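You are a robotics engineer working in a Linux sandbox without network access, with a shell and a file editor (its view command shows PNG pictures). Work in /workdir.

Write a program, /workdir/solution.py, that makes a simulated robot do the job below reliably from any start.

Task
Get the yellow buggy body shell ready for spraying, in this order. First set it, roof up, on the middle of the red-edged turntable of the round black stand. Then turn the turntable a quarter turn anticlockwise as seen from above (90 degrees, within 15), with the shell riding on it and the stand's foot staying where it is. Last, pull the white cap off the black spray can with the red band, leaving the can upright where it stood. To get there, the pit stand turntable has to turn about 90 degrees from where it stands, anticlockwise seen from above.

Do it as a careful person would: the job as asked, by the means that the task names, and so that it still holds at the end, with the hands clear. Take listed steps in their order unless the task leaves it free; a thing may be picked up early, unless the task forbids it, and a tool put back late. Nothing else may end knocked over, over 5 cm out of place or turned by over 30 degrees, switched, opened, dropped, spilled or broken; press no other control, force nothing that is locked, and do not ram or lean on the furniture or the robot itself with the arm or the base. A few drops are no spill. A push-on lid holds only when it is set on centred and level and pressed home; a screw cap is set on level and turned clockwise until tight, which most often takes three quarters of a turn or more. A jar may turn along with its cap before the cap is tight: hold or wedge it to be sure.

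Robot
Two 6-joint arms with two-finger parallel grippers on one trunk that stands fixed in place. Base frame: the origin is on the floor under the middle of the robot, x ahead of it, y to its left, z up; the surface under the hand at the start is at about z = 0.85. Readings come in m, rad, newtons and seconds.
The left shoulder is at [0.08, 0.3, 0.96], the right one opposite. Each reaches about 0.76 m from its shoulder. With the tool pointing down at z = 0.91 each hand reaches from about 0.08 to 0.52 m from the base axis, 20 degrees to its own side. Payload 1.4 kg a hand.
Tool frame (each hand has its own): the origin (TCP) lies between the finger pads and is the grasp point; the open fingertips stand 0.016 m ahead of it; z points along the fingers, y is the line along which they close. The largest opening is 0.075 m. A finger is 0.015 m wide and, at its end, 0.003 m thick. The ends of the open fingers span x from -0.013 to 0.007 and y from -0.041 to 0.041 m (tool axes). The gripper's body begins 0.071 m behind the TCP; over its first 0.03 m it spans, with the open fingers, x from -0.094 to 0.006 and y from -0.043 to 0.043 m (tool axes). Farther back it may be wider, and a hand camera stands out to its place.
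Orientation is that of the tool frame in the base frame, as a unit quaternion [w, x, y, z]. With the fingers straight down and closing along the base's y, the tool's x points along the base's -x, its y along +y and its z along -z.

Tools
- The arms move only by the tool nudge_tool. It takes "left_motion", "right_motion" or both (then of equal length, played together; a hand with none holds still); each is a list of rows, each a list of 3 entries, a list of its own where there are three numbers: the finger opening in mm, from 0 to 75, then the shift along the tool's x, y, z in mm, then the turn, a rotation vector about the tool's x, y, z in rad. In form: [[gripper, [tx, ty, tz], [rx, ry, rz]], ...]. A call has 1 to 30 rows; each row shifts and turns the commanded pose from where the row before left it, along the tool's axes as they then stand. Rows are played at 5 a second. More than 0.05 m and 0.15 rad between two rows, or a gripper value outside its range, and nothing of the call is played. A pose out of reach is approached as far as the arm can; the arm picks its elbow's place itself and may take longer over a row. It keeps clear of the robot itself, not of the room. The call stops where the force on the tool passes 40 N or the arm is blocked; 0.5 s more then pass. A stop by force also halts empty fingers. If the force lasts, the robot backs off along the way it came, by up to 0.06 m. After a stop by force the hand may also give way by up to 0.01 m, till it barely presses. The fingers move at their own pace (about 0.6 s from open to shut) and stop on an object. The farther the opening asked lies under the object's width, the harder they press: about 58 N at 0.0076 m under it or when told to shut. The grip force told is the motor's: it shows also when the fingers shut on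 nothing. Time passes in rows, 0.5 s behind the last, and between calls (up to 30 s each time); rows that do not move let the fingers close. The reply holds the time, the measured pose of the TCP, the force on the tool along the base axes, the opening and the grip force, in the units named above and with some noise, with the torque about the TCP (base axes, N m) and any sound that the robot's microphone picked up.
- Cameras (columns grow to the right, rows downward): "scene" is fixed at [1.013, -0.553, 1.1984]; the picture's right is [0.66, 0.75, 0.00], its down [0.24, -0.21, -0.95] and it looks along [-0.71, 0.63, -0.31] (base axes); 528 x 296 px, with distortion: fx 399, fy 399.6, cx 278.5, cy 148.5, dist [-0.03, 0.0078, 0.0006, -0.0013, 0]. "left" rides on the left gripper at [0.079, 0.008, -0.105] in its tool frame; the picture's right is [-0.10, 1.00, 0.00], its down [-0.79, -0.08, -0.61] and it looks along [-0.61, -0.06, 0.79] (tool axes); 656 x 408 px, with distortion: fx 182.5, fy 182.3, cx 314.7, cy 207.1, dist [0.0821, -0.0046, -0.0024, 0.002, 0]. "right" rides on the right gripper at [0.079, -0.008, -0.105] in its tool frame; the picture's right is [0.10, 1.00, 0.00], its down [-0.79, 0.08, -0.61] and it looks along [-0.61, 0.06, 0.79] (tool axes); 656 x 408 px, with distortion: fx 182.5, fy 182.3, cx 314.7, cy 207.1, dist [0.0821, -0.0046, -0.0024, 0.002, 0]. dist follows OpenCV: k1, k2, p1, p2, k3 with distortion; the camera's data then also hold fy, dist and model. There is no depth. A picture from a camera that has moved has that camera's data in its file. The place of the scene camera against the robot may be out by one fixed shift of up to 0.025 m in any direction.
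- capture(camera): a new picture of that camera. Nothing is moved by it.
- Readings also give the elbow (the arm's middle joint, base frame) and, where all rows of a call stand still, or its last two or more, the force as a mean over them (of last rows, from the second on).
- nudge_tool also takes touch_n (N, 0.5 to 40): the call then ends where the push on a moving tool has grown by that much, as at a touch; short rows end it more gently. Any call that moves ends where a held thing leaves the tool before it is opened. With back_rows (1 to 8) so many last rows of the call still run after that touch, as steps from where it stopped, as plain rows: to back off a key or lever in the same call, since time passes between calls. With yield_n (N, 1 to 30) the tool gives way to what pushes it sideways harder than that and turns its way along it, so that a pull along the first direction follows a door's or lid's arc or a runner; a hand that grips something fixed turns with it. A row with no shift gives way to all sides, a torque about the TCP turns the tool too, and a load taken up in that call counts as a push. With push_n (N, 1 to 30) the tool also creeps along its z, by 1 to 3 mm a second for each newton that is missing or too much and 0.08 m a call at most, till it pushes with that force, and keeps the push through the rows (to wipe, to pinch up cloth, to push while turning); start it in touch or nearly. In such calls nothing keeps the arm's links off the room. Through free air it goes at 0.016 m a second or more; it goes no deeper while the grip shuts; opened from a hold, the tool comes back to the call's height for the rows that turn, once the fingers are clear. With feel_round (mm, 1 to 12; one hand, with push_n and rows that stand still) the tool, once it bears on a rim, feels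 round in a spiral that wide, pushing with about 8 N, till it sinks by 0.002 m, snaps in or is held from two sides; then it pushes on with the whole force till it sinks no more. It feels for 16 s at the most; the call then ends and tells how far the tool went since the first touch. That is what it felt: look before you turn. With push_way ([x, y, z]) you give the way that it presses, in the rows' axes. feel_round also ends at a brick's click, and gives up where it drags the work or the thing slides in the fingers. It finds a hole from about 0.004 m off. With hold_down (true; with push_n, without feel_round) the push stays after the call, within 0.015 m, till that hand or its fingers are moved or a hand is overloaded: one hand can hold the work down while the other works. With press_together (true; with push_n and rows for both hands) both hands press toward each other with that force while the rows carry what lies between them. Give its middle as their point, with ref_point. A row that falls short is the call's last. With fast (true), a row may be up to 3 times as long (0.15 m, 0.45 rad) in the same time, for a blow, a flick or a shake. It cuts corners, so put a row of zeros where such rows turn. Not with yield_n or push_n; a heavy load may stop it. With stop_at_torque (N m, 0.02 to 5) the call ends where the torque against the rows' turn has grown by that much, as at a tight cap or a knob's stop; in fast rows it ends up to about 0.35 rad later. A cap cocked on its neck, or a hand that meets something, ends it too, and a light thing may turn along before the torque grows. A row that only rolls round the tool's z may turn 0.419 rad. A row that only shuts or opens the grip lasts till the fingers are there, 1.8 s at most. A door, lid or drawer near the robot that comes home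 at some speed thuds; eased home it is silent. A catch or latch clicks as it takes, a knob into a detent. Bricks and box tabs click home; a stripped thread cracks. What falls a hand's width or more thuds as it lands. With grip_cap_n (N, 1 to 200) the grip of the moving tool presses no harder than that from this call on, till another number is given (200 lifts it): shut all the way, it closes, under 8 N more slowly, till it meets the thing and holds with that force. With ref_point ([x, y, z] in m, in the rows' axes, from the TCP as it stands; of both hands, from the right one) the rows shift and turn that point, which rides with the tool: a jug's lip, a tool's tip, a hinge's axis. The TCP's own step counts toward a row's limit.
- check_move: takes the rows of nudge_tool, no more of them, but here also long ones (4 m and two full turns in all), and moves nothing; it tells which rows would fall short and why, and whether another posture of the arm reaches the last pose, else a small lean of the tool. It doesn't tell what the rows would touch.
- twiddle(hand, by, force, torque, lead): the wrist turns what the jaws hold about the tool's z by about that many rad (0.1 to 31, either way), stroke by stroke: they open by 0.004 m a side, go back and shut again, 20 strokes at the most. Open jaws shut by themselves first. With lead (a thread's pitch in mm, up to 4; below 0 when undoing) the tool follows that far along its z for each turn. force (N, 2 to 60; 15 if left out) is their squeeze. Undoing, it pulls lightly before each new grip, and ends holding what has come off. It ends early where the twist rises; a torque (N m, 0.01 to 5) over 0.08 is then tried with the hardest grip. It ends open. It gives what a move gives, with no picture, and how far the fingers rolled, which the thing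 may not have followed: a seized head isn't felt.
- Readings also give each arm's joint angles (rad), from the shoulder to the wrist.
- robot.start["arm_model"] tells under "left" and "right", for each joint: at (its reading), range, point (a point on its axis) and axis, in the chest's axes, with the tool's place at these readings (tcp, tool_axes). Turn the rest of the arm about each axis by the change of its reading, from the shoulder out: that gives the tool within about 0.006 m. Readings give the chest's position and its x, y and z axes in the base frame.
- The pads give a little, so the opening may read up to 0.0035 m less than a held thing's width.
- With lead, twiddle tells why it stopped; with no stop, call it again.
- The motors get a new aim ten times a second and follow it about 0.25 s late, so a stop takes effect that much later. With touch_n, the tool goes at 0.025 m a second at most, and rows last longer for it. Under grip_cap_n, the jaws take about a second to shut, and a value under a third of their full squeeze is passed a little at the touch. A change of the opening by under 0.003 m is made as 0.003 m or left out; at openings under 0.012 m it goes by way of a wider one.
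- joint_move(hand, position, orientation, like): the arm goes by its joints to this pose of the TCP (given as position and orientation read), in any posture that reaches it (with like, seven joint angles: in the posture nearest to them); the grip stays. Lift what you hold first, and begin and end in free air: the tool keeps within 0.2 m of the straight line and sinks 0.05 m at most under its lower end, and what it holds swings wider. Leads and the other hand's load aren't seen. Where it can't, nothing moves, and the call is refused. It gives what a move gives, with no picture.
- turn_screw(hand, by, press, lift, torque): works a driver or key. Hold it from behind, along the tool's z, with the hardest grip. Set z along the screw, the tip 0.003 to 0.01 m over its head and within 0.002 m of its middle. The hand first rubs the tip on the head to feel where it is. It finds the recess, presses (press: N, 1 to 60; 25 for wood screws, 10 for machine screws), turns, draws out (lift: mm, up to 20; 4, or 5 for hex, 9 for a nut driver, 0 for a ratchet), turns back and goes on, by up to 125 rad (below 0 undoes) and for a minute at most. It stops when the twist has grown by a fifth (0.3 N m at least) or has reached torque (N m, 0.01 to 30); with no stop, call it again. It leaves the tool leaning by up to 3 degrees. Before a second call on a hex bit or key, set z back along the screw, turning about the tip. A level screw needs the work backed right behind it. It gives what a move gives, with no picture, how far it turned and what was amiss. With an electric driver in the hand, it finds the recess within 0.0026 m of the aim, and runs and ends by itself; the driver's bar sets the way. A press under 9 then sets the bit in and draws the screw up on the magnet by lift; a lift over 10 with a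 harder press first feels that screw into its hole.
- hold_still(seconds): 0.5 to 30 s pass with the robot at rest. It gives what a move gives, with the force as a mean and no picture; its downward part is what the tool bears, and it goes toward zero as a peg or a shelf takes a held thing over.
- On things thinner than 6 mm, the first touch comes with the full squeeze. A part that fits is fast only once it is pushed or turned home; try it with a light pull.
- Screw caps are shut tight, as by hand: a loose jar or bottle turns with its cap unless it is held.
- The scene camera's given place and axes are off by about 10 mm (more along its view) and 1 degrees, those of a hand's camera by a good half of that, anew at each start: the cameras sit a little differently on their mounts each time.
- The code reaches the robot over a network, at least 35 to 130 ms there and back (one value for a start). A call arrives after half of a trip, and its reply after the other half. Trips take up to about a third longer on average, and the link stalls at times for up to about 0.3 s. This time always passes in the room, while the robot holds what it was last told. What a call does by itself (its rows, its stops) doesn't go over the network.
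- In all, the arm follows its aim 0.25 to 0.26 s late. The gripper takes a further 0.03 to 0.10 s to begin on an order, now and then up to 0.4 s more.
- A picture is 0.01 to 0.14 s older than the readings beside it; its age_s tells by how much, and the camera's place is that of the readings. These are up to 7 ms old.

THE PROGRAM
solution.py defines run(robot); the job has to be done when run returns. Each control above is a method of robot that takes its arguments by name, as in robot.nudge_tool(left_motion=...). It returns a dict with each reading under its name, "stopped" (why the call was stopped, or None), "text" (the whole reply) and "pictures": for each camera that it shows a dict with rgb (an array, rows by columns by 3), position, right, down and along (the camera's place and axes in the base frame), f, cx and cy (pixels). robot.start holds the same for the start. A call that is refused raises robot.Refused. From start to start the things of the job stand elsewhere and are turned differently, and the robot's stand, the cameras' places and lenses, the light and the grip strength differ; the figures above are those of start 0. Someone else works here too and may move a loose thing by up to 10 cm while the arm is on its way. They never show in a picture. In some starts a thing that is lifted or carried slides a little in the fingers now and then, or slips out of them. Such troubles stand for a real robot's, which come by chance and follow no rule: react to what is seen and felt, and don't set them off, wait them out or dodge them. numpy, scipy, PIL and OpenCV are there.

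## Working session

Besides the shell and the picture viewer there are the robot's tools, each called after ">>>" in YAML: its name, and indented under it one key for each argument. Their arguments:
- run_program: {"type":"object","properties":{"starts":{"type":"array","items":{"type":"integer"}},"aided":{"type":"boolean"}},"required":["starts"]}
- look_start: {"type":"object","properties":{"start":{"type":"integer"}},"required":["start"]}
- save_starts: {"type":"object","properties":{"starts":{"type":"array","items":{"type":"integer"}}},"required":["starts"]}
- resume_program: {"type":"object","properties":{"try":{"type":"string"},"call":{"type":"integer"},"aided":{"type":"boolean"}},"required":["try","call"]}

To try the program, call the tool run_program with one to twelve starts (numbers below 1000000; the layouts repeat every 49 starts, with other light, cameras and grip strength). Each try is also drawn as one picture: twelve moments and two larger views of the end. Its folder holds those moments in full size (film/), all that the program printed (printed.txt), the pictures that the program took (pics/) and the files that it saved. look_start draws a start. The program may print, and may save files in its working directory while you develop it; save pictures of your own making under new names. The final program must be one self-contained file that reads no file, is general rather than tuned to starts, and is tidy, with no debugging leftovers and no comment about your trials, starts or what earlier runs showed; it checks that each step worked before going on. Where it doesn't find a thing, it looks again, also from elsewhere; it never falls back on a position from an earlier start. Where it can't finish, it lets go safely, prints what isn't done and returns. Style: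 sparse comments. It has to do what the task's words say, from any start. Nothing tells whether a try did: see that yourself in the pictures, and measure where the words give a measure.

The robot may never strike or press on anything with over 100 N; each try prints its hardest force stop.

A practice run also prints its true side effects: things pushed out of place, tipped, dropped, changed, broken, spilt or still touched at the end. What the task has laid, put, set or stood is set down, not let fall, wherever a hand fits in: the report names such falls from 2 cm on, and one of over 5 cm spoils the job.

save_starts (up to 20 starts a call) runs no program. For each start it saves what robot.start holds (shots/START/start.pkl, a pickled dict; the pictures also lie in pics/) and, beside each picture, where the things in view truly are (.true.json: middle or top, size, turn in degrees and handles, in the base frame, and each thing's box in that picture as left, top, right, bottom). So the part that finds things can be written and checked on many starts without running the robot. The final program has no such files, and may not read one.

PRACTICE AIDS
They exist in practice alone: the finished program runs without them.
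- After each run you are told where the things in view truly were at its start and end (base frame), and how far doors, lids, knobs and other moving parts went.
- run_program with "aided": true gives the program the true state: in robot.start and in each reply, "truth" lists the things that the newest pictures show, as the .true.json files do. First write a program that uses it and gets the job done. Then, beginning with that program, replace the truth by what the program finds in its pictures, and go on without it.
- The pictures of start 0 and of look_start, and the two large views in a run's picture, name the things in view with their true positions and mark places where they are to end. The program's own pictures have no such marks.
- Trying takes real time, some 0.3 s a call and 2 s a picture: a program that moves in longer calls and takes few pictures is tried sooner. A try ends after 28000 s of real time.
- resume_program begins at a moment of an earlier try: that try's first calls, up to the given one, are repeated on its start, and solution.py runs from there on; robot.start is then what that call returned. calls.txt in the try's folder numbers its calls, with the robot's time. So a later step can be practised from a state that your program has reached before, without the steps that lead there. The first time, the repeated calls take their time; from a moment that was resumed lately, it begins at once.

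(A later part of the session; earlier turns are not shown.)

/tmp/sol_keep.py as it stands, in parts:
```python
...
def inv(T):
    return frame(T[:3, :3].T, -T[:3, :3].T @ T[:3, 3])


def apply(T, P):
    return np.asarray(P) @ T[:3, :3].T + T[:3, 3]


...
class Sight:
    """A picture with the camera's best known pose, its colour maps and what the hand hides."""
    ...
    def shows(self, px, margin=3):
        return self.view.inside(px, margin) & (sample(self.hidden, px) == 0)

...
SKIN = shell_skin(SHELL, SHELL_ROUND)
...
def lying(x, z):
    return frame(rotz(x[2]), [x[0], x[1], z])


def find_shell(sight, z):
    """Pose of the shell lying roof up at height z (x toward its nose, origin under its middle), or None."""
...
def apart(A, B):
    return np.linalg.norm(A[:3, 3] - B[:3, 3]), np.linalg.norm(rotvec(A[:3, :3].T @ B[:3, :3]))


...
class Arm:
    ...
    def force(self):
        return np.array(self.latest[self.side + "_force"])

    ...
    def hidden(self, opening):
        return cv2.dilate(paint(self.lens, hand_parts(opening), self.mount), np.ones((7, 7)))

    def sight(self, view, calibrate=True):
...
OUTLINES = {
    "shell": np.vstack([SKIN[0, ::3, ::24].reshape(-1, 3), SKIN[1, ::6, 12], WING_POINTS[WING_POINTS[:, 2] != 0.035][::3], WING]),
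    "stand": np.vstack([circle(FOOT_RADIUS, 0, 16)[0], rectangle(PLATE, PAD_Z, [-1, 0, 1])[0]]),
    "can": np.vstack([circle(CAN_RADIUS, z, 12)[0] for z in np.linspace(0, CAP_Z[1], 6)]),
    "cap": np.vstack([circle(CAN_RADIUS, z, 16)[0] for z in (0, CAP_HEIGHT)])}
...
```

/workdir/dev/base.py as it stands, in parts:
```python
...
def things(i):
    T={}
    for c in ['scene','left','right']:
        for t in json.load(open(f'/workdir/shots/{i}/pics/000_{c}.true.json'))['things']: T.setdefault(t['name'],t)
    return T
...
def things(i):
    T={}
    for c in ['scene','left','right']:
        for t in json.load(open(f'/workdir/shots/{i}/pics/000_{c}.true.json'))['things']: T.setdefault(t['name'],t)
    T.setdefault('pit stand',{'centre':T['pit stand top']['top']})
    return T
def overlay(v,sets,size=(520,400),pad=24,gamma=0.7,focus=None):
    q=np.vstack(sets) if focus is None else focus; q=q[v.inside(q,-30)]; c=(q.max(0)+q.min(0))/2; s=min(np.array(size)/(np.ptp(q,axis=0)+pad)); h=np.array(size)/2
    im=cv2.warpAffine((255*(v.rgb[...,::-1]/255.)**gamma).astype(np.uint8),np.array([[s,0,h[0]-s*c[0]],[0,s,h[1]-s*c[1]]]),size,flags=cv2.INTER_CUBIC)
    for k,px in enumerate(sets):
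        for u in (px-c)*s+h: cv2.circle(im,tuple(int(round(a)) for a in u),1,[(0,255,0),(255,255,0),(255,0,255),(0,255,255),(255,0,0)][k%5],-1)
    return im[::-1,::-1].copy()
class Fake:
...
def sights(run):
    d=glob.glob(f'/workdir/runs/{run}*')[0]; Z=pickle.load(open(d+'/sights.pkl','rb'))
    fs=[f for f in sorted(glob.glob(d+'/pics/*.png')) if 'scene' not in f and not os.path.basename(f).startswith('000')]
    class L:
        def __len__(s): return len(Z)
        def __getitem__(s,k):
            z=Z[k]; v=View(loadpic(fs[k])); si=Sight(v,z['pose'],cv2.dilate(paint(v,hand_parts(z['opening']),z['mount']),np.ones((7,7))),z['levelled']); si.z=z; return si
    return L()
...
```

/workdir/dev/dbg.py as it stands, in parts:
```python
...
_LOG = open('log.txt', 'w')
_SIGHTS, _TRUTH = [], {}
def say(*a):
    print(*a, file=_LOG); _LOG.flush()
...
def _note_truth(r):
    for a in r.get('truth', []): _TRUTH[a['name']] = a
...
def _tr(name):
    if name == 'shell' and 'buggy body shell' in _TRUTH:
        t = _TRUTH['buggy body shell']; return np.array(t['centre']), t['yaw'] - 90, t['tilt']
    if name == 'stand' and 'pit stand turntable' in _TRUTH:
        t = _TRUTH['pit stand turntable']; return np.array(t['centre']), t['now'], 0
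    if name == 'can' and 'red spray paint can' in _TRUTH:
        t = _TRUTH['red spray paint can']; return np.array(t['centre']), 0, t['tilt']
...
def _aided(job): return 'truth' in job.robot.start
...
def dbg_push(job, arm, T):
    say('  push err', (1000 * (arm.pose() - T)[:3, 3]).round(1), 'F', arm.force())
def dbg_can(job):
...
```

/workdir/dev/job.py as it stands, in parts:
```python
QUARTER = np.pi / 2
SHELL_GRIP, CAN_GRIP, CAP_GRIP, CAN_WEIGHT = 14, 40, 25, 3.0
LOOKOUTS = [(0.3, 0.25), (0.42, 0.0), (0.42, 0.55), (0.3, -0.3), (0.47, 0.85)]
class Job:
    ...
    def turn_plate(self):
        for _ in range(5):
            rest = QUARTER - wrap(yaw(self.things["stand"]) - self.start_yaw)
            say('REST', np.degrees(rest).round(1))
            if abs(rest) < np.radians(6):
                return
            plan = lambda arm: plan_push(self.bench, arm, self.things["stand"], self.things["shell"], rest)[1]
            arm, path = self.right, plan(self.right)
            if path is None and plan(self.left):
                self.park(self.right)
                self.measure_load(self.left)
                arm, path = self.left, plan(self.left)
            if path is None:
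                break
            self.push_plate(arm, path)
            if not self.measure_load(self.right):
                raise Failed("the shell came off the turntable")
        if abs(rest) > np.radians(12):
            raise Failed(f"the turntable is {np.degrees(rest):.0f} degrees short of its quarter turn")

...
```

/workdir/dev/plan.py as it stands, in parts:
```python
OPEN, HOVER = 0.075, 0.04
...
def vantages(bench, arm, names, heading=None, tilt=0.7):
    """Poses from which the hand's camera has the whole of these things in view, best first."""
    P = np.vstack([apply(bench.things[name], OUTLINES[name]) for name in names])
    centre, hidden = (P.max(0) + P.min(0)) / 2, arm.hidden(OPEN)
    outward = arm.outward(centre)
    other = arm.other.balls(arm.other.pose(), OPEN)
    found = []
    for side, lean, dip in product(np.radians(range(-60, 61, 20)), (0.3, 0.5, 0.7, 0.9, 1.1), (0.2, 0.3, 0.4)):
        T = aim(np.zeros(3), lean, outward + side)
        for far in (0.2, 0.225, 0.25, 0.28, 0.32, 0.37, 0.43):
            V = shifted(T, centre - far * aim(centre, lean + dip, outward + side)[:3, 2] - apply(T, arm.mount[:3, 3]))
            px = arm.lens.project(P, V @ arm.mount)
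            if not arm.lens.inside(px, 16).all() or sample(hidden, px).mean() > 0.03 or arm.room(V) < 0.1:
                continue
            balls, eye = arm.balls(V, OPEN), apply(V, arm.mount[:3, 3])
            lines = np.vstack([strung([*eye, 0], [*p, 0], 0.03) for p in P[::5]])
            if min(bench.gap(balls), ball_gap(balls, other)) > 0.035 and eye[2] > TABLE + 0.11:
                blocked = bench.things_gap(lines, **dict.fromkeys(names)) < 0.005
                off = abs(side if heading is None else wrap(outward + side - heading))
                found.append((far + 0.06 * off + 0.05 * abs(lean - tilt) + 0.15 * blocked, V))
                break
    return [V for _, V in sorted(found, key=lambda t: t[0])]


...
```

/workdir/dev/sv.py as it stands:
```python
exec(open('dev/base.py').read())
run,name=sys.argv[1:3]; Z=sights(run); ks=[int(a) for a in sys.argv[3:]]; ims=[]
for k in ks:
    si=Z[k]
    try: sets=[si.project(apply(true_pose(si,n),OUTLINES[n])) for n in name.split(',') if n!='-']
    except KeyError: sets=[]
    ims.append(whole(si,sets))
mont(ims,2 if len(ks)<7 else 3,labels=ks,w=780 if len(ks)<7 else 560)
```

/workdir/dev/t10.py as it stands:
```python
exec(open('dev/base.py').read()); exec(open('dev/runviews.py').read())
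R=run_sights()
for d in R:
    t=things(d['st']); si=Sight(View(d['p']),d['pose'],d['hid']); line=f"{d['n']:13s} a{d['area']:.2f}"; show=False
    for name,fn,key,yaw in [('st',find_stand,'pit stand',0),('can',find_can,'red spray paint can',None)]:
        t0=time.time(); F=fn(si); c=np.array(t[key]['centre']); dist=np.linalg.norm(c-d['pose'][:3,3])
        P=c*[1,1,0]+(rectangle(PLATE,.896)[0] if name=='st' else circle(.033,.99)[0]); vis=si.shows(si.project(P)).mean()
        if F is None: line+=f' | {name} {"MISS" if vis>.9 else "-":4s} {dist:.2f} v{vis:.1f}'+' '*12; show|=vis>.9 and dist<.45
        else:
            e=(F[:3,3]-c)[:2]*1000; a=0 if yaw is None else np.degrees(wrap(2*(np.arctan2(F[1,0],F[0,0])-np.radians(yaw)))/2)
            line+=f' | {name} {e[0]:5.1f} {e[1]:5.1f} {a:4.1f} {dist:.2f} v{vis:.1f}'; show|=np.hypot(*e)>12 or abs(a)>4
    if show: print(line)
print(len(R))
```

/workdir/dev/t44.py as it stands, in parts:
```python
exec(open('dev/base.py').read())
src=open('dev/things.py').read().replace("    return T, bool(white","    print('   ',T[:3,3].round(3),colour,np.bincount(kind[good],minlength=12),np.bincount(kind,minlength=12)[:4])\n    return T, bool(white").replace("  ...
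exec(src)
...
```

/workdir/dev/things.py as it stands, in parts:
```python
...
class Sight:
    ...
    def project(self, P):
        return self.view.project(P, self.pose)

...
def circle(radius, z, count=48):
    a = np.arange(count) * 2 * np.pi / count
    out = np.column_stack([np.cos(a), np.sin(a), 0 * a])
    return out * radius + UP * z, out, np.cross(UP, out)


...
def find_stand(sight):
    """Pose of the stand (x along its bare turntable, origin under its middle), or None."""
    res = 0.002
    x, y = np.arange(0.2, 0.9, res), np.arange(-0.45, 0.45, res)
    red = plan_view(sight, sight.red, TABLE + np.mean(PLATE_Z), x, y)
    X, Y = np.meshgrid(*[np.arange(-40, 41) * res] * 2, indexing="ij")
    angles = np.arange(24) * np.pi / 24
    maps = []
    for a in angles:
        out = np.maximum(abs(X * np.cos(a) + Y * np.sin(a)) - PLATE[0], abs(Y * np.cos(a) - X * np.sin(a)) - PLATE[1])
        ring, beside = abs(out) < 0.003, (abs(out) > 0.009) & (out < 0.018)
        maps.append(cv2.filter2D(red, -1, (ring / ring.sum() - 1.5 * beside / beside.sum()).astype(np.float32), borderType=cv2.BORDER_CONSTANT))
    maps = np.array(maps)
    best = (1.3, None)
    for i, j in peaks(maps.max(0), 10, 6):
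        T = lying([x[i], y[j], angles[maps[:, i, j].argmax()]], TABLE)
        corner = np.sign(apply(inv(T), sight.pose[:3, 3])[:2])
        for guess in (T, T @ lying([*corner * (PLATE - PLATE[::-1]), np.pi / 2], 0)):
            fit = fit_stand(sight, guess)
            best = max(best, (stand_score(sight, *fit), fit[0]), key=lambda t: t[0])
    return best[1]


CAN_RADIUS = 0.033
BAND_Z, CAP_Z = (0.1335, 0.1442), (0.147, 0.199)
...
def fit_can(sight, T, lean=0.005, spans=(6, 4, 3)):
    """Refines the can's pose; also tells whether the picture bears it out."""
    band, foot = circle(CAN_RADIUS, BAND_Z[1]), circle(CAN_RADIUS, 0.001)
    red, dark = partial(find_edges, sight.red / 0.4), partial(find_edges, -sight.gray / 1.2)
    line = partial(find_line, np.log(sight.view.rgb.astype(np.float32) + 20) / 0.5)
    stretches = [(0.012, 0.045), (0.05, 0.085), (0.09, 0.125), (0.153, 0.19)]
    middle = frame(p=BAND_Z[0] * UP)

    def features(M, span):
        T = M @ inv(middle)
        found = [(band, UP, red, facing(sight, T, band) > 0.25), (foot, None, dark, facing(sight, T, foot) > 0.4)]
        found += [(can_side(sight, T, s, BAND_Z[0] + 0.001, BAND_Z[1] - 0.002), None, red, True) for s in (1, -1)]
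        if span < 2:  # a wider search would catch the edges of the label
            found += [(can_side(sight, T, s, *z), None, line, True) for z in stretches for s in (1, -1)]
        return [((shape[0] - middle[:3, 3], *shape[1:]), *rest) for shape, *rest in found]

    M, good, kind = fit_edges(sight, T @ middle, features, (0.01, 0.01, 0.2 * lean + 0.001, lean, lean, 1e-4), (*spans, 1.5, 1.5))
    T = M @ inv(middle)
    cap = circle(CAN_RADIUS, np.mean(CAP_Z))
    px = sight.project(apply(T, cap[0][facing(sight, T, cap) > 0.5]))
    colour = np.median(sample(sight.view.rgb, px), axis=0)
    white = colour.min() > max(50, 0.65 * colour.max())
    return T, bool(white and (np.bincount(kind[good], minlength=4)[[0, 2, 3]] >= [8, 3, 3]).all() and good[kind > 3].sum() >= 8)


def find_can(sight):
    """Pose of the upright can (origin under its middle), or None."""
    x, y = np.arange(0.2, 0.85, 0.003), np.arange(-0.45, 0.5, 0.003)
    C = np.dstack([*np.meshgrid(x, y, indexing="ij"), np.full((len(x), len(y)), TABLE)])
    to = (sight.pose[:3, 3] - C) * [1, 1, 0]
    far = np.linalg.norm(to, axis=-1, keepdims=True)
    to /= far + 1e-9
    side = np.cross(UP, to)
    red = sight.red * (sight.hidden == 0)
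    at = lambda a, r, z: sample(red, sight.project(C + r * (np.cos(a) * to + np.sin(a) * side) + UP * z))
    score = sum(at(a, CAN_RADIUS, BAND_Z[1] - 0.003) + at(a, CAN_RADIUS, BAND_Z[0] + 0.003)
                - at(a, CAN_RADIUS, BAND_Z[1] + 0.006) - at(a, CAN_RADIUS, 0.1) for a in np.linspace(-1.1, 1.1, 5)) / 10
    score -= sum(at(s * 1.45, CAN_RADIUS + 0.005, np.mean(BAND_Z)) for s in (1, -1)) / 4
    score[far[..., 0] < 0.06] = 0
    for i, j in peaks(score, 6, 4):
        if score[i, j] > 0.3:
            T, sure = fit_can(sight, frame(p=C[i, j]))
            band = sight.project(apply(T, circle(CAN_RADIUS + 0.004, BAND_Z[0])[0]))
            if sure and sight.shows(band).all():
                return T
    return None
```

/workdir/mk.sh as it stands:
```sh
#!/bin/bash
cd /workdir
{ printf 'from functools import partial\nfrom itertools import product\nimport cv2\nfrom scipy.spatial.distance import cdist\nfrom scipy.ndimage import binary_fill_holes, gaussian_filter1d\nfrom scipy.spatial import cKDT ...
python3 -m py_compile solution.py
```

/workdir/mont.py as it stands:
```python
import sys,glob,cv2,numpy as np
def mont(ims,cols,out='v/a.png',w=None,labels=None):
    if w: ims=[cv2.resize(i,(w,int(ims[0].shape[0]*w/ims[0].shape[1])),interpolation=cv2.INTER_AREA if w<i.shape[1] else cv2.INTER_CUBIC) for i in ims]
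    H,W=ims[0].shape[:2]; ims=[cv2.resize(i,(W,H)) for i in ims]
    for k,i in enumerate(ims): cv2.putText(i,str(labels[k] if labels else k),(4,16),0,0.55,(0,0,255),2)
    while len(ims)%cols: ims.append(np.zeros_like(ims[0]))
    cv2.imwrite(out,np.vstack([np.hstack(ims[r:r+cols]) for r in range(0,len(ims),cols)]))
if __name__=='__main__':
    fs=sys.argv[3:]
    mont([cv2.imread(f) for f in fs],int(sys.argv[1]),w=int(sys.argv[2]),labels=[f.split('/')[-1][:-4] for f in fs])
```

View /workdir/v/a.png

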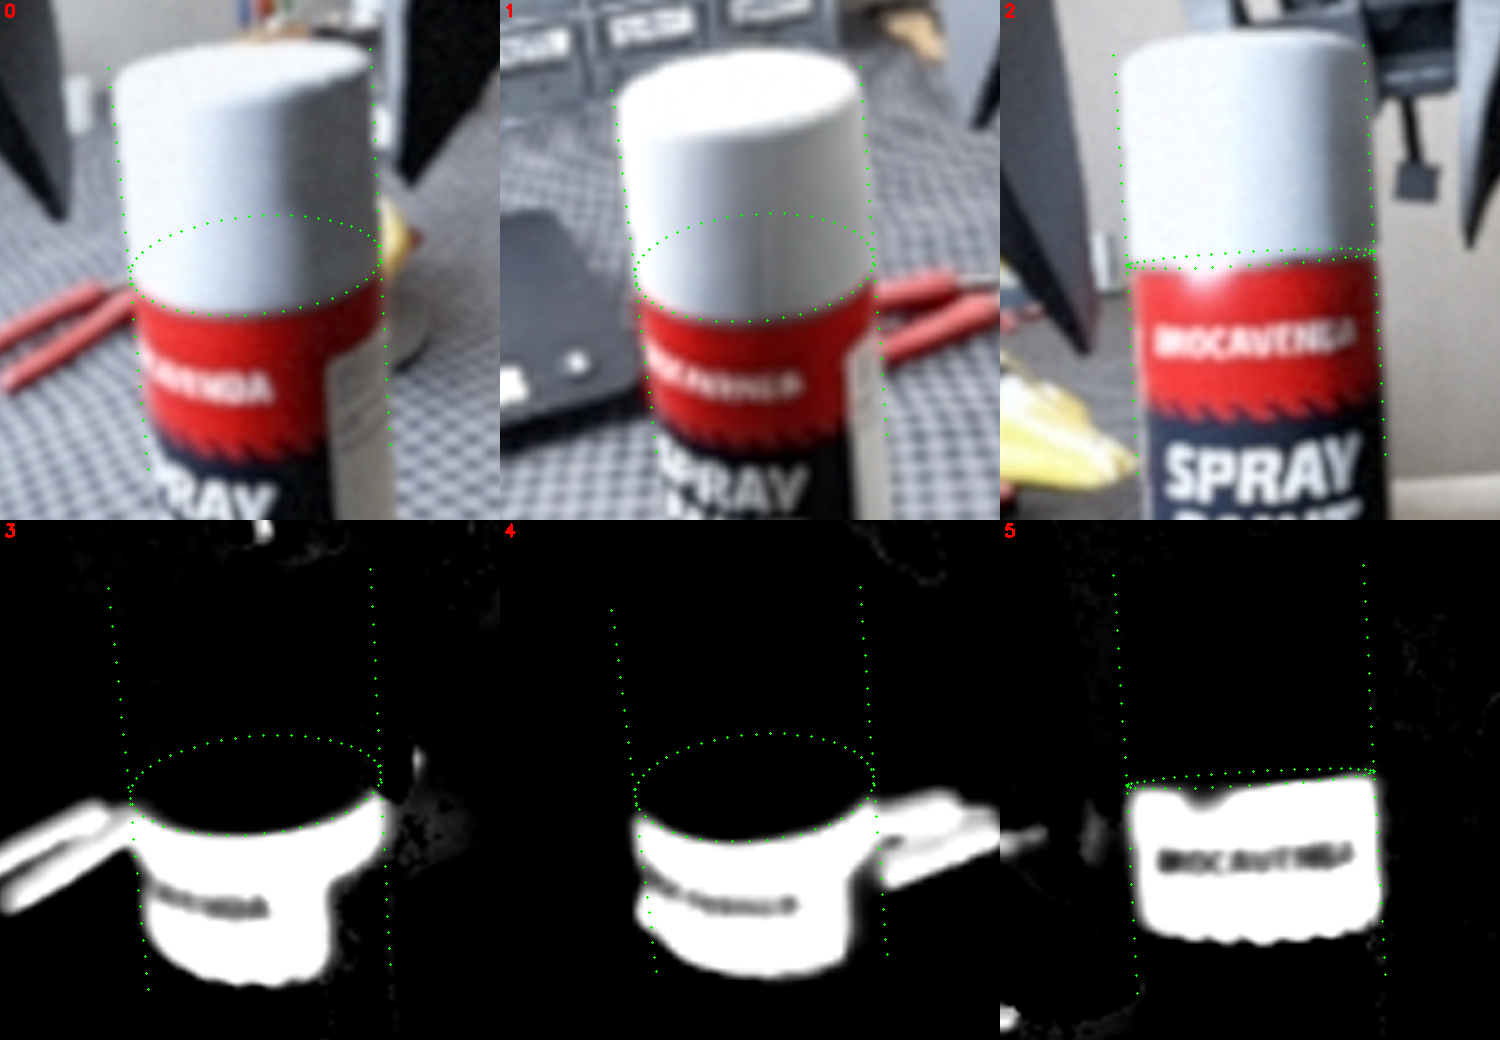

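```bash
cd /workdir; python3 - <<'E'
s=open('dev/things.py').read()
old=s[s.index("    return T, bool(white"):s.index('def find_can(')]
new='''    counts = np.bincount(kind[good], minlength=12)
    sides = np.maximum(counts[2:4], counts[10:12])
    return T, bool(white and counts[0] >= 8 and sides.min() >= 3 and counts[2:4].max() >= 3 and counts[1:].sum() >= 22)


'''
s=s.replace(old,new).replace("best = (1.3, None)","best = (1.0, None)")
s=s.replace("band = sight.project(apply(T, circle(CAN_RADIUS + 0.004, BAND_Z[0])[0]))","band = sight.project(apply(T, circle(CAN_RADIUS + 0.002, BAND_Z[0])[0]))")
open('dev/things.py','w').write(s)
s=open('dev/plan.py').read()
s=s.replace("centre, hidden = (P.max(0) + P.min(0)) / 2, arm.hidden(OPEN)","centre, hidden = (P.max(0) + P.min(0)) / 2, cv2.dilate(arm.hidden(OPEN), np.ones((21, 21)))")
s=s.replace("(0.2, 0.3, 0.4)):","(0.2, 0.3, 0.4, 0.5)):")
open('dev/plan.py','w').write(s)
s=open('dev/job.py').read()
s=s.replace("if abs(rest) < np.radians(6):","if np.radians(-11) < rest < np.radians(8):")
s=s.replace('''self.things["shell"], rest)[1]''','''self.things["shell"], rest - np.sign(rest) * COAST)[1]''')
s=s.replace("QUARTER = np.pi / 2\n","QUARTER, COAST = np.pi / 2, np.radians(4)\n")
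open('dev/job.py','w').write(s)
s=open('dev/dbg.py').read()
s=s.replace('''.round(1), 'F', arm.force())''','''.round(1), 'F', arm.force(), 'finger at', np.degrees(np.arctan2(*(T - job.things['stand'])[1::-1, 3])).round(1))
    if _aided(job) and PUSHLOG: _note_truth(job.robot.capture(camera='scene')); say('      plate', _tr('stand')[:2])''').replace("_SIGHTS, _TRUTH = [], {}","_SIGHTS, _TRUTH, PUSHLOG = [], {}, True")
open('dev/dbg.py','w').write(s)
E
./mk.sh job; OMP_NUM_THREADS=1 python3 dev/t10.py | grep -E "can +-?[0-9]{2,}|st +-?[0-9]{2,}|can MISS" | cut -c1-100
```

```text
7_062_right   a0.04 | st  -0.6  -4.3  1.5 0.36 v1.0 | can  10.5  17.8  0.0 0.63 v1.0
7_077_right   a0.03 | st   4.3  -7.4  5.6 0.37 v1.0 | can  19.1  -0.1  0.0 0.59 v1.0
7_087_left    a0.01 | st -    0.37 v0.4             | can MISS 0.19 v1.0            
7_089_left    a0.05 | st -    0.38 v0.5             | can MISS 0.19 v1.0            
45_032_right  a0.10 | st -14.1   0.1  0.2 0.37 v0.6 | can -14.8  12.6  0.0 0.66 v1.0
45_037_right  a0.07 | st -11.6  -1.8 60.0 0.39 v1.0 | can -    0.69 v0.0            
45_071_right  a0.04 | st -12.8   5.6 -0.3 0.39 v1.0 | can  -8.9  16.4  0.0 0.60 v1.0
45_078_left   a0.02 | st   1.9 -14.7  3.6 0.43 v1.0 | can  14.0 -14.7  0.0 0.22 v1.0
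45_081_left   a0.01 | st MISS 0.41 v1.0             | can MISS 0.19 v1.0            
37_077_right  a0.02 | st  10.1 -12.8  4.8 0.38 v1.0 | can  22.1  -0.5  0.0 0.56 v1.0
37_087_left   a0.01 | st MISS 0.44 v1.0             | can MISS 0.20 v1.0            
37_089_left   a0.04 | st  -0.6   1.8  1.0 0.45 v1.0 | can MISS 0.20 v1.0            
```

>>> run_program:
  starts: [8,7,17]
  aided: true

```text
start 8: the program ran to its end; ended at 134 s after 66 calls; force stops 0; side effects: none; picture: runs/021_start8/film.png
truly, at the start (base frame, m): buggy body shell middle [0.631, -0.327, 0.872], turned -7.0 degrees; pit stand top top [0.62, -0.05, 0.902], turned -90.0 degrees; pit stand turntable middle [0.62, -0.05, 0.897], turned to -0.0 degrees (shut 0.0, open 360.0); red spray paint can middle [0.603, 0.161, 0.939], turned 123.0 degrees; lid middle [0.603, 0.161, 1.023], turned 123.0 degrees; pit stand middle [0.62, -0.05, 0.871], turned -90.0 degrees; kitchen scale tare button middle [0.754, 0.185, 0.869], slid to -0.0 (shut 0.0, open 0.002); ribbed front wheel middle [0.788, -0.352, 0.877], turned -3.0 degrees; front suspension arm middle [0.786, -0.386, 0.875], turned to -0.1 degrees (shut -2.0, open 11.0); front suspension arm middle [0.788, -0.463, 0.875], turned to -0.1 degrees (shut -2.0, open 11.0); pliers middle [0.738, 0.008, 0.858], turned -84.0 degrees; ribbed front wheel middle [0.79, -0.5, 0.877], turned 0.0 degrees; kitchen scale middle [0.84, 0.24, 0.859], turned -90.0 degrees
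truly, at the end (base frame, m): buggy body shell middle [0.651, -0.328, 0.872], turned -38.0 degrees; pit stand top top [0.62, -0.05, 0.902], turned -90.0 degrees; pit stand turntable middle [0.62, -0.05, 0.897], turned to -0.0 degrees (shut 0.0, open 360.0); red spray paint can middle [0.603, 0.161, 0.939], turned 123.0 degrees; lid middle [0.603, 0.161, 1.023], turned 123.0 degrees
truly, parts that move: pit stand turntable turns from 0 (shut) to 360 (open) degrees: -0 at the start, -0 to -0 on the way, -0 at the end; kitchen scale tare button slides from 0 (shut) to 2 (open) mm: -0 at the start, -0 to -0 on the way, -0 at the end; front suspension arm turns from -2 (shut) to 11 (open) degrees: -0.1 at the start, -0.1 to -0.1 on the way, -0.1 at the end; front suspension arm turns from -2 (shut) to 11 (open) degrees: -0.1 at the start, -0.1 to -0.1 on the way, -0.1 at the end; servo tester knob turns from -70 (shut) to 70 (open) degrees: -0 at the start, -0 to -0 on the way, -0 at the end; front suspension arm turns from -2 (shut) to 11 (open) degrees: -0.1 at the start, -0.1 to -0.1 on the way, -0.1 at the end; servo tester switch slides from 0 (shut) to 8 (open) mm: 0 at the start, 0 to 0 on the way, 0 at the end; battery strap turns from 0 (shut) to 115 (open) degrees: -0 at the start, -0 to -0 on the way, -0 at the end
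TROUBLE the fingers missed the cabin
TROUBLE the shell is no longer where it was seen
TROUBLE the shell is no longer where it was seen
TROUBLE the shell is no longer where it was seen
Not finished (the shell is no longer where it was seen): the shell is not set on the turntable; the turntable is not turned; the cap is not off the can

start 7: the program ran to its end; ended at 150 s after 92 calls; force stops 0; side effects: none; picture: runs/021_start7/film.png
truly, at the start (base frame, m): buggy body shell middle [0.521, -0.271, 0.872], turned -114.0 degrees; pit stand top top [0.57, -0.05, 0.902], turned -90.0 degrees; pit stand turntable middle [0.57, -0.05, 0.897], turned to -0.0 degrees (shut 0.0, open 360.0); red spray paint can middle [0.605, 0.251, 0.939], turned -31.0 degrees; lid middle [0.605, 0.251, 1.023], turned -31.0 degrees; kitchen scale tare button middle [0.704, 0.185, 0.869], slid to -0.0 (shut 0.0, open 0.002); pit stand middle [0.57, -0.05, 0.871], turned -90.0 degrees; kitchen scale middle [0.79, 0.24, 0.859], turned -90.0 degrees; pliers middle [0.688, 0.008, 0.858], turned -84.0 degrees; ribbed front wheel middle [0.74, -0.5, 0.877], turned 0.0 degrees; front suspension arm middle [0.738, -0.463, 0.875], turned to -0.1 degrees (shut -2.0, open 11.0); tie rod middle [0.755, -0.468, 0.877], slid to -0.0 (shut -0.007, open 0.007); ribbed front wheel middle [0.738, -0.352, 0.877], turned -3.0 degrees; steering bellcrank middle [0.765, -0.434, 0.872], turned to -0.0 degrees (shut -25.0, open 25.0); steering bellcrank middle [0.764, -0.414, 0.872], turned to -0.0 degrees (shut -25.0, open 25.0)
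truly, at the end (base frame, m): buggy body shell middle [0.582, -0.055, 0.924], turned 53.0 degrees; pit stand top top [0.57, -0.05, 0.902], turned 5.0 degrees; pit stand turntable middle [0.57, -0.05, 0.897], turned to 95.3 degrees (shut 0.0, open 360.0); red spray paint can middle [0.605, 0.251, 0.939], turned -31.0 degrees; lid middle [0.605, 0.251, 1.023], turned -31.0 degrees
truly, parts that move: pit stand turntable turns from 0 (shut) to 360 (open) degrees: -0 at the start, -0 to 95.3 on the way, 95.3 at the end; kitchen scale tare button slides from 0 (shut) to 2 (open) mm: -0 at the start, -0 to -0 on the way, -0 at the end; front suspension arm turns from -2 (shut) to 11 (open) degrees: -0.1 at the start, -0.1 to -0.1 on the way, -0.1 at the end; tie rod slides from -7 (shut) to 7 (open) mm: -0 at the start, -0 to -0 on the way, -0 at the end; steering bellcrank turns from -25 (shut) to 25 (open) degrees: -0 at the start, -0 to -0 on the way, -0 at the end; steering bellcrank turns from -25 (shut) to 25 (open) degrees: -0 at the start, -0 to -0 on the way, -0 at the end; servo tester switch slides from 0 (shut) to 8 (open) mm: 0 at the start, 0 to 0 on the way, 0 at the end; servo tester knob turns from -70 (shut) to 70 (open) degrees: -0 at the start, -0 to -0 on the way, -0 at the end
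TROUBLE the hands cannot both reach the can
TROUBLE the hands cannot both reach the can
TROUBLE the hands cannot both reach the can
TROUBLE the hands cannot both reach the can
Not finished (the hands cannot both reach the can): the cap is not off the can

start 17: the program ran to its end; ended at 98 s after 35 calls; force stops 0; side effects: none; picture: runs/021_start17/film.png
truly, at the start (base frame, m): buggy body shell middle [0.57, -0.301, 0.872], turned 118.0 degrees; pit stand top top [0.57, -0.05, 0.902], turned -90.0 degrees; pit stand turntable middle [0.57, -0.05, 0.897], turned to -0.0 degrees (shut 0.0, open 360.0); red spray paint can middle [0.506, 0.076, 0.939], turned 45.0 degrees; lid middle [0.506, 0.076, 1.023], turned 45.0 degrees; pit stand middle [0.57, -0.05, 0.871], turned -90.0 degrees; kitchen scale tare button middle [0.704, 0.185, 0.869], slid to -0.0 (shut 0.0, open 0.002); ribbed front wheel middle [0.738, -0.352, 0.877], turned -3.0 degrees; steering knuckle middle [0.738, -0.358, 0.877], turned to -0.0 degrees (shut -25.0, open 25.0); front suspension arm middle [0.736, -0.386, 0.875], turned to -0.1 degrees (shut -2.0, open 11.0); tie rod middle [0.752, -0.381, 0.877], slid to -0.0 (shut -0.007, open 0.007); ribbed front wheel middle [0.74, -0.5, 0.877], turned 0.0 degrees; servo tester switch middle [0.772, -0.161, 0.868], slid to 0.0 (shut 0.0, open 0.008); pliers middle [0.688, 0.008, 0.858], turned -84.0 degrees; kitchen scale middle [0.79, 0.24, 0.859], turned -90.0 degrees; servo tester knob middle [0.789, -0.165, 0.872], turned to -0.0 degrees (shut -70.0, open 70.0)
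truly, at the end (base frame, m): buggy body shell middle [0.57, -0.301, 0.872], turned 118.0 degrees; pit stand top top [0.57, -0.05, 0.902], turned -90.0 degrees; pit stand turntable middle [0.57, -0.05, 0.897], turned to -0.0 degrees (shut 0.0, open 360.0); red spray paint can middle [0.506, 0.076, 0.939], turned 45.0 degrees; lid middle [0.506, 0.076, 1.023], turned 45.0 degrees
truly, parts that move: pit stand turntable turns from 0 (shut) to 360 (open) degrees: -0 at the start, -0 to -0 on the way, -0 at the end; kitchen scale tare button slides from 0 (shut) to 2 (open) mm: -0 at the start, -0 to -0 on the way, -0 at the end; steering knuckle turns from -25 (shut) to 25 (open) degrees: -0 at the start, -0 to -0 on the way, -0 at the end; front suspension arm turns from -2 (shut) to 11 (open) degrees: -0.1 at the start, -0.1 to -0.1 on the way, -0.1 at the end; tie rod slides from -7 (shut) to 7 (open) mm: -0 at the start, -0 to -0 on the way, -0 at the end; servo tester switch slides from 0 (shut) to 8 (open) mm: 0 at the start, 0 to 0 on the way, 0 at the end; servo tester knob turns from -70 (shut) to 70 (open) degrees: -0 at the start, -0 to -0 on the way, -0 at the end; front suspension arm turns from -2 (shut) to 11 (open) degrees: -0.1 at the start, -0.1 to -0.1 on the way, -0.1 at the end
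TROUBLE the hand finds no way to set the shell on the turntable
TROUBLE the hand finds no way to set the shell on the turntable
TROUBLE the hand finds no way to set the shell on the turntable
TROUBLE the hand finds no way to set the shell on the turntable
Not finished (the hand finds no way to set the shell on the turntable): the shell is not set on the turntable; the turntable is not turned; the cap is not off the can
```

```bash
cd /workdir; for s in 8 17; do echo == $s; head -34 runs/021_start$s/log.txt | grep -v "^#.* look" | cut -c1-150; done; echo == 7; grep -v "^#.* look" runs/021_start7/log.txt | sed -n 10,48p | cut -c1-150; python3 dev/sv.py 021_start8 shell 4 5 6 7
```

```text
== 8
===== the bench is not surveyed 0.0
  spot can [0.6119 0.16   0.849 ] 0.0 | err [ 8.9 -1. ] 0.0 tilt 0
  spot can [0.6082 0.1685 0.8505] 0.0 | err [5.2 7.5] 0.0 tilt 0
  spot stand [ 0.6204 -0.0488  0.85  ] 5.7 | err [0.4 1.2] 5.7 tilt 0
  spot shell [ 0.6339 -0.3233  0.85  ] -97.7 | err [2.9 3.7] -0.7 tilt 0
  spot can [0.6091 0.1697 0.851 ] 0.0 | err [6.1 8.7] 0.0 tilt 0
===== the shell is not set on the turntable 19.8
  spot stand [ 0.6242 -0.0491  0.85  ] -179.6 | err [4.2 0.9] -179.6 tilt 0
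  spot shell [ 0.6351 -0.3239  0.85  ] -97.3 | err [4.1 3.1] -0.3 tilt 0
plan right 10 None drag
  spot shell [ 0.637  -0.3207  0.8503] -97.3 | err [6.  6.3] -0.3 tilt 0
pregrasp share 0.91 shift [-3.4  1.5  0.3]
pinched right t 44.7 p [ 0.6417 -0.3103  0.9066] lead [0. 0. 0.] F [ 2.7 -1.   0.9] op 0.0138 stopped in row 4 (right hand): the held thing left the t
TROUBLE the fingers missed the cabin
  spot stand [ 0.6227 -0.0467  0.8499] -179.0 | err [2.7 3.3] -179.0 tilt 0
  spot shell [ 0.6413 -0.3239  0.85  ] -107.3 | err [3.3 2.1] -0.3 tilt 0
plan right 10 None drag
  spot shell [ 0.644  -0.3195  0.8518] -105.5 | err [6.  6.5] 1.5 tilt 0
pregrasp share 0.79 shift [-5.   1.3  1.8]
pinched right t 72.0 p [ 0.6464 -0.3126  0.8921] lead [ 0.3 -1.5  0.8] F [ 7.3 -2.3  0.4] op 0.0461 
  spot stand [ 0.6227 -0.0467  0.85  ] 174.6 | err [2.7 3.3] 174.6 tilt 0
  spot shell [ 0.6525 -0.3267  0.85  ] -127.6 | err [1.5 1.3] 0.4 tilt 0
plan right 10 [  63. -135.] None
== 17
===== the bench is not surveyed 0.0
  spot can [0.5132 0.0757 0.8502] 0.0 | err [ 7.2 -0.3] 0.0 tilt 0
  spot can [0.5098 0.0845 0.8485] 0.0 | err [3.8 8.5] 0.0 tilt 0
  spot stand [ 0.5682 -0.0474  0.85  ] 6.0 | err [-1.8  2.6] 6.0 tilt 0
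  spot shell [ 0.569 -0.297  0.85 ] 30.5 | err [-1.  4.] 2.5 tilt 0
  spot can [0.5139 0.0909 0.8499] 0.0 | err [ 7.9 14.9] 0.0 tilt 0
===== the shell is not set on the turntable 20.0
  spot stand [ 0.5703 -0.0472  0.8498] -2.0 | err [0.3 2.8] -2.0 tilt 0
  spot shell [ 0.5667 -0.3041  0.85  ] 28.4 | err [-3.3 -3.1] 0.4 tilt 0
plan left 3 None None
TROUBLE the hand finds no way to set the shell on the turntable
  spot stand [ 0.5696 -0.0458  0.8498] 177.5 | err [-0.4  4.2] 177.5 tilt 0
  spot shell [ 0.5656 -0.3049  0.85  ] 29.0 | err [-4.4 -3.9] 1.0 tilt 0
plan left 0 None None
TROUBLE the hand finds no way to set the shell on the turntable
  spot stand [ 0.5708 -0.0465  0.85  ] 2.0 | err [0.8 3.5] 2.0 tilt 0
  spot shell [ 0.5601 -0.3074  0.85  ] 32.0 | err [-9.9 -6.4] 4.0 tilt 0
plan left 0 None None
TROUBLE the hand finds no way to set the shell on the turntable
  spot stand [ 0.5692 -0.0451  0.8499] -3.0 | err [-0.8  4.9] -3.0 tilt 0
  spot shell [ 0.5591 -0.3079  0.85  ] 32.0 | err [-10.9  -6.9] 4.0 tilt 0
plan left 0 None None
TROUBLE the hand finds no way to set the shell on the turntable
== 7
plan right 10 [  46. -131.] None
  spot shell [ 0.5213 -0.2683  0.8515] 162.4 | err [0.3 2.7] 6.4 tilt 0
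pregrasp share 0.67 shift [ 3.9 -2.1  1.5]
pinched right t 49.2 p [ 0.5347 -0.2738  0.8903] lead [ 0.   0.9 -5. ] F [-0.3 -1.   1.2] op 0.0433 
  held pinched op 0.0433 share 0.68 [-6.4 -0.7 -3.5] [-0.4  0.4 -1.2] | true [3.9 0.9 1. ] tilt 0 yaw -1.2
  held lifted op 0.0433 share 0.68 [-7.  -1.2 -4.2] [-1.3  1.1 -0.7] | true [ 4.5 -0.1 -0.2] tilt 1 yaw -1.6
  held hover op 0.0433 share 0.63 [-6.9 -1.8 -2.6] [-2.7  1.   0.1] | true [7.6 0.6 1.2] tilt 1 yaw -1.2
  hover stand [-1.2  2.9  0. ] [[8, 13], [0, 0]]
  spot stand [ 0.5708 -0.0472  0.85  ] 0.1 | err [0.8 2.8] 0.1 tilt 0
above [-0.3  0.3  7.7]
down1 [-0.4  0.1  0.3]
down2 [ 0.2 -0.   1.8]
  spot shell MISS
  spot shell [ 0.5649 -0.0614  0.902 ] -131.2 | err [ 0.9 -0.4] 0.8 tilt 0
  spot stand [ 0.5707 -0.0509  0.8499] -1.7 | err [ 0.7 -0.9] -1.7 tilt 0
counts [[3, 3], [12, 13]] dyaw -0.4
OFFSET [-11.8  -2.5]
TRUE OFFSET [-12.2  -2.9] rel 48 tilt 0
===== the turntable is not turned 79.8
REST 90.3
push right [ 52. -19. -19. -19. -19.  -4.  11.  26.  26.  26.]
  push err [-0.3  0.6 -3.5] F [-0.4 -0.3 -1.2] finger at 140.1
      plate (array([ 0.57 , -0.05 ,  0.897]), 1.1)
  push err [-0.3  0.8 -0.2] F [ 2.7  4.5 -1.1] finger at 152.0
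      plate (array([ 0.57 , -0.05 ,  0.897]), 15.5)
  push err [-0.  -1.2 -0.7] F [ 3.5  5.5 -0.9] finger at 163.8
      plate (array([ 0.57 , -0.05 ,  0.897]), 33.0)
  push err [-0.6 -2.8  0.5] F [-1.8  0.7 -1.6] finger at 178.3
      plate (array([ 0.57 , -0.05 ,  0.897]), 48.5)
  push err [-0.1 -0.9 -0.7] F [ 5.7  5.3 -0.8] finger at -167.2
      plate (array([ 0.57 , -0.05 ,  0.897]), 59.6)
  push err [-2.2 -1.6 -0.1] F [-2.4 -0.3 -1.2] finger at -152.7
      plate (array([ 0.57 , -0.05 ,  0.897]), 71.2)
  push err [2.5 0.3 7.2] F [-6.8 -2.7  3.2] finger at -140.8
      plate (array([ 0.57 , -0.05 ,  0.897]), 88.9)
  spot shell [ 0.5784 -0.0535  0.902 ] -34.6 | err [-3.6  1.5] 2.4 tilt 0
  spot stand [ 0.57   -0.0481  0.8497] 94.5 | err [-0.   1.9] -0.8 tilt 0
counts [[6, 14], [17, 19]] dyaw -0.7
REST -6.2
```

View /workdir/v/a.png

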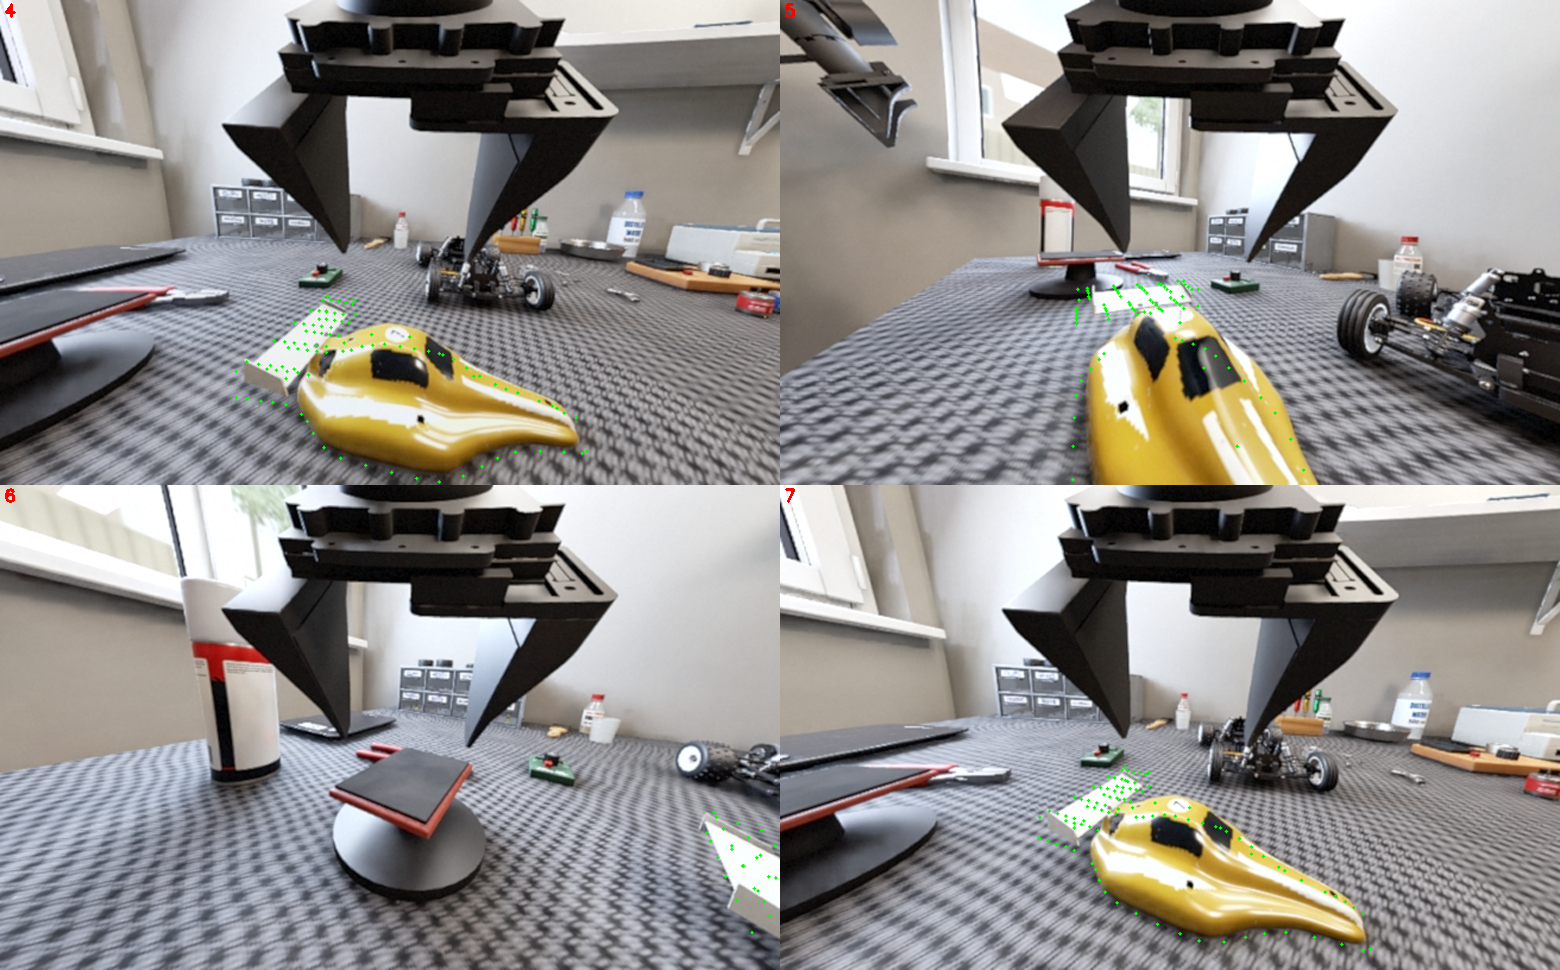

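```bash
cd /workdir; cat > dev/shellviews.py <<'E'
def all_shell_views(maxd=0.42):
    out=[]
    for d in sorted(glob.glob('runs/*/sights.pkl')):
        run=d.split('/')[1]
        if run[:3]<'016': continue
        Z=sights(run); last=None
        for k in range(len(Z)):
            z=pickle.load(open(d,'rb'))[k]; t=z['truth'].get('buggy body shell')
            if not t or t['tilt']>5 or z['side']!='right': continue
            S=lying([*t['centre'][:2],np.radians(t['yaw']-90)],t['centre'][2]-.022)
            dist=np.linalg.norm(z['pose'][:3,3]-t['centre'])
            if dist>maxd or (last is not None and apart(last,inv(S)@z['pose'])[0]<.01): continue
            si=Sight(*[getattr(Z[k],a) for a in ('view','pose','hidden','levelled')])
            vis=si.shows(si.project(apply(S,SKIN[0,:,::24]))).mean()
            if vis<.55: continue
            last=inv(S)@z['pose']; held=.02<z['opening']<.06
            out.append(dict(n=f'{run[:3]}_{run[9:]}#{k}',si=si,S=S,held=held,vis=vis,dist=dist))
    return out
E
cat > dev/t46.py <<'E'
exec(open('dev/base.py').read()); exec(open('dev/shellviews.py').read())
D=all_shell_views(); print(len(D))
ims=[];L=[]
for d in D:
    if d['n'] in sys.argv[1:]:
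        si=d['si']; F=find_shell(si,d['S'][2,3]); F=d['S'] if F is None else F
        ims.append(overlay(si.view,[si.project(apply(T,OUTLINES['shell'])) for T in (d['S'],F)],size=(780,520),pad=30,gamma=.85)); L.append(d['n'])
print([d['n'] for d in D])
mont(ims,2,labels=L,w=780)
E
python3 dev/t46.py 021_17#4 021_17#8 020_6#7 020_6#8 020_23#4 020_23#5
```

```text
53
['016_4#5', '016_4#8', '016_4#9', '016_4#10', '016_4#11', '016_4#12', '016_4#13', '016_4#14', '017_4#4', '017_4#5', '017_4#6', '017_4#7', '020_23#7', '020_23#8', '020_23#9', '020_23#12', '020_23#13', '020_23#14', '020_23#21', '020_4#5', '020_4#6', '020_4#7', '020_4#9', '020_4#10', '020_4#11', '020_4#12', '020_4#17', '020_6#1', '020_6#7', '020_6#8', '020_6#9', '020_6#11', '020_6#12', '020_6#13', '020_6#14', '020_6#15', '020_6#16', '020_6#27', '021_17#4', '021_17#8', '021_17#10', '021_7#1', '021_7#4', '021_7#5', '021_7#6', '021_7#9', '021_7#10', '021_7#11', '021_7#12', '021_8#4', '021_8#7', '021_8#10', '021_8#13']
```

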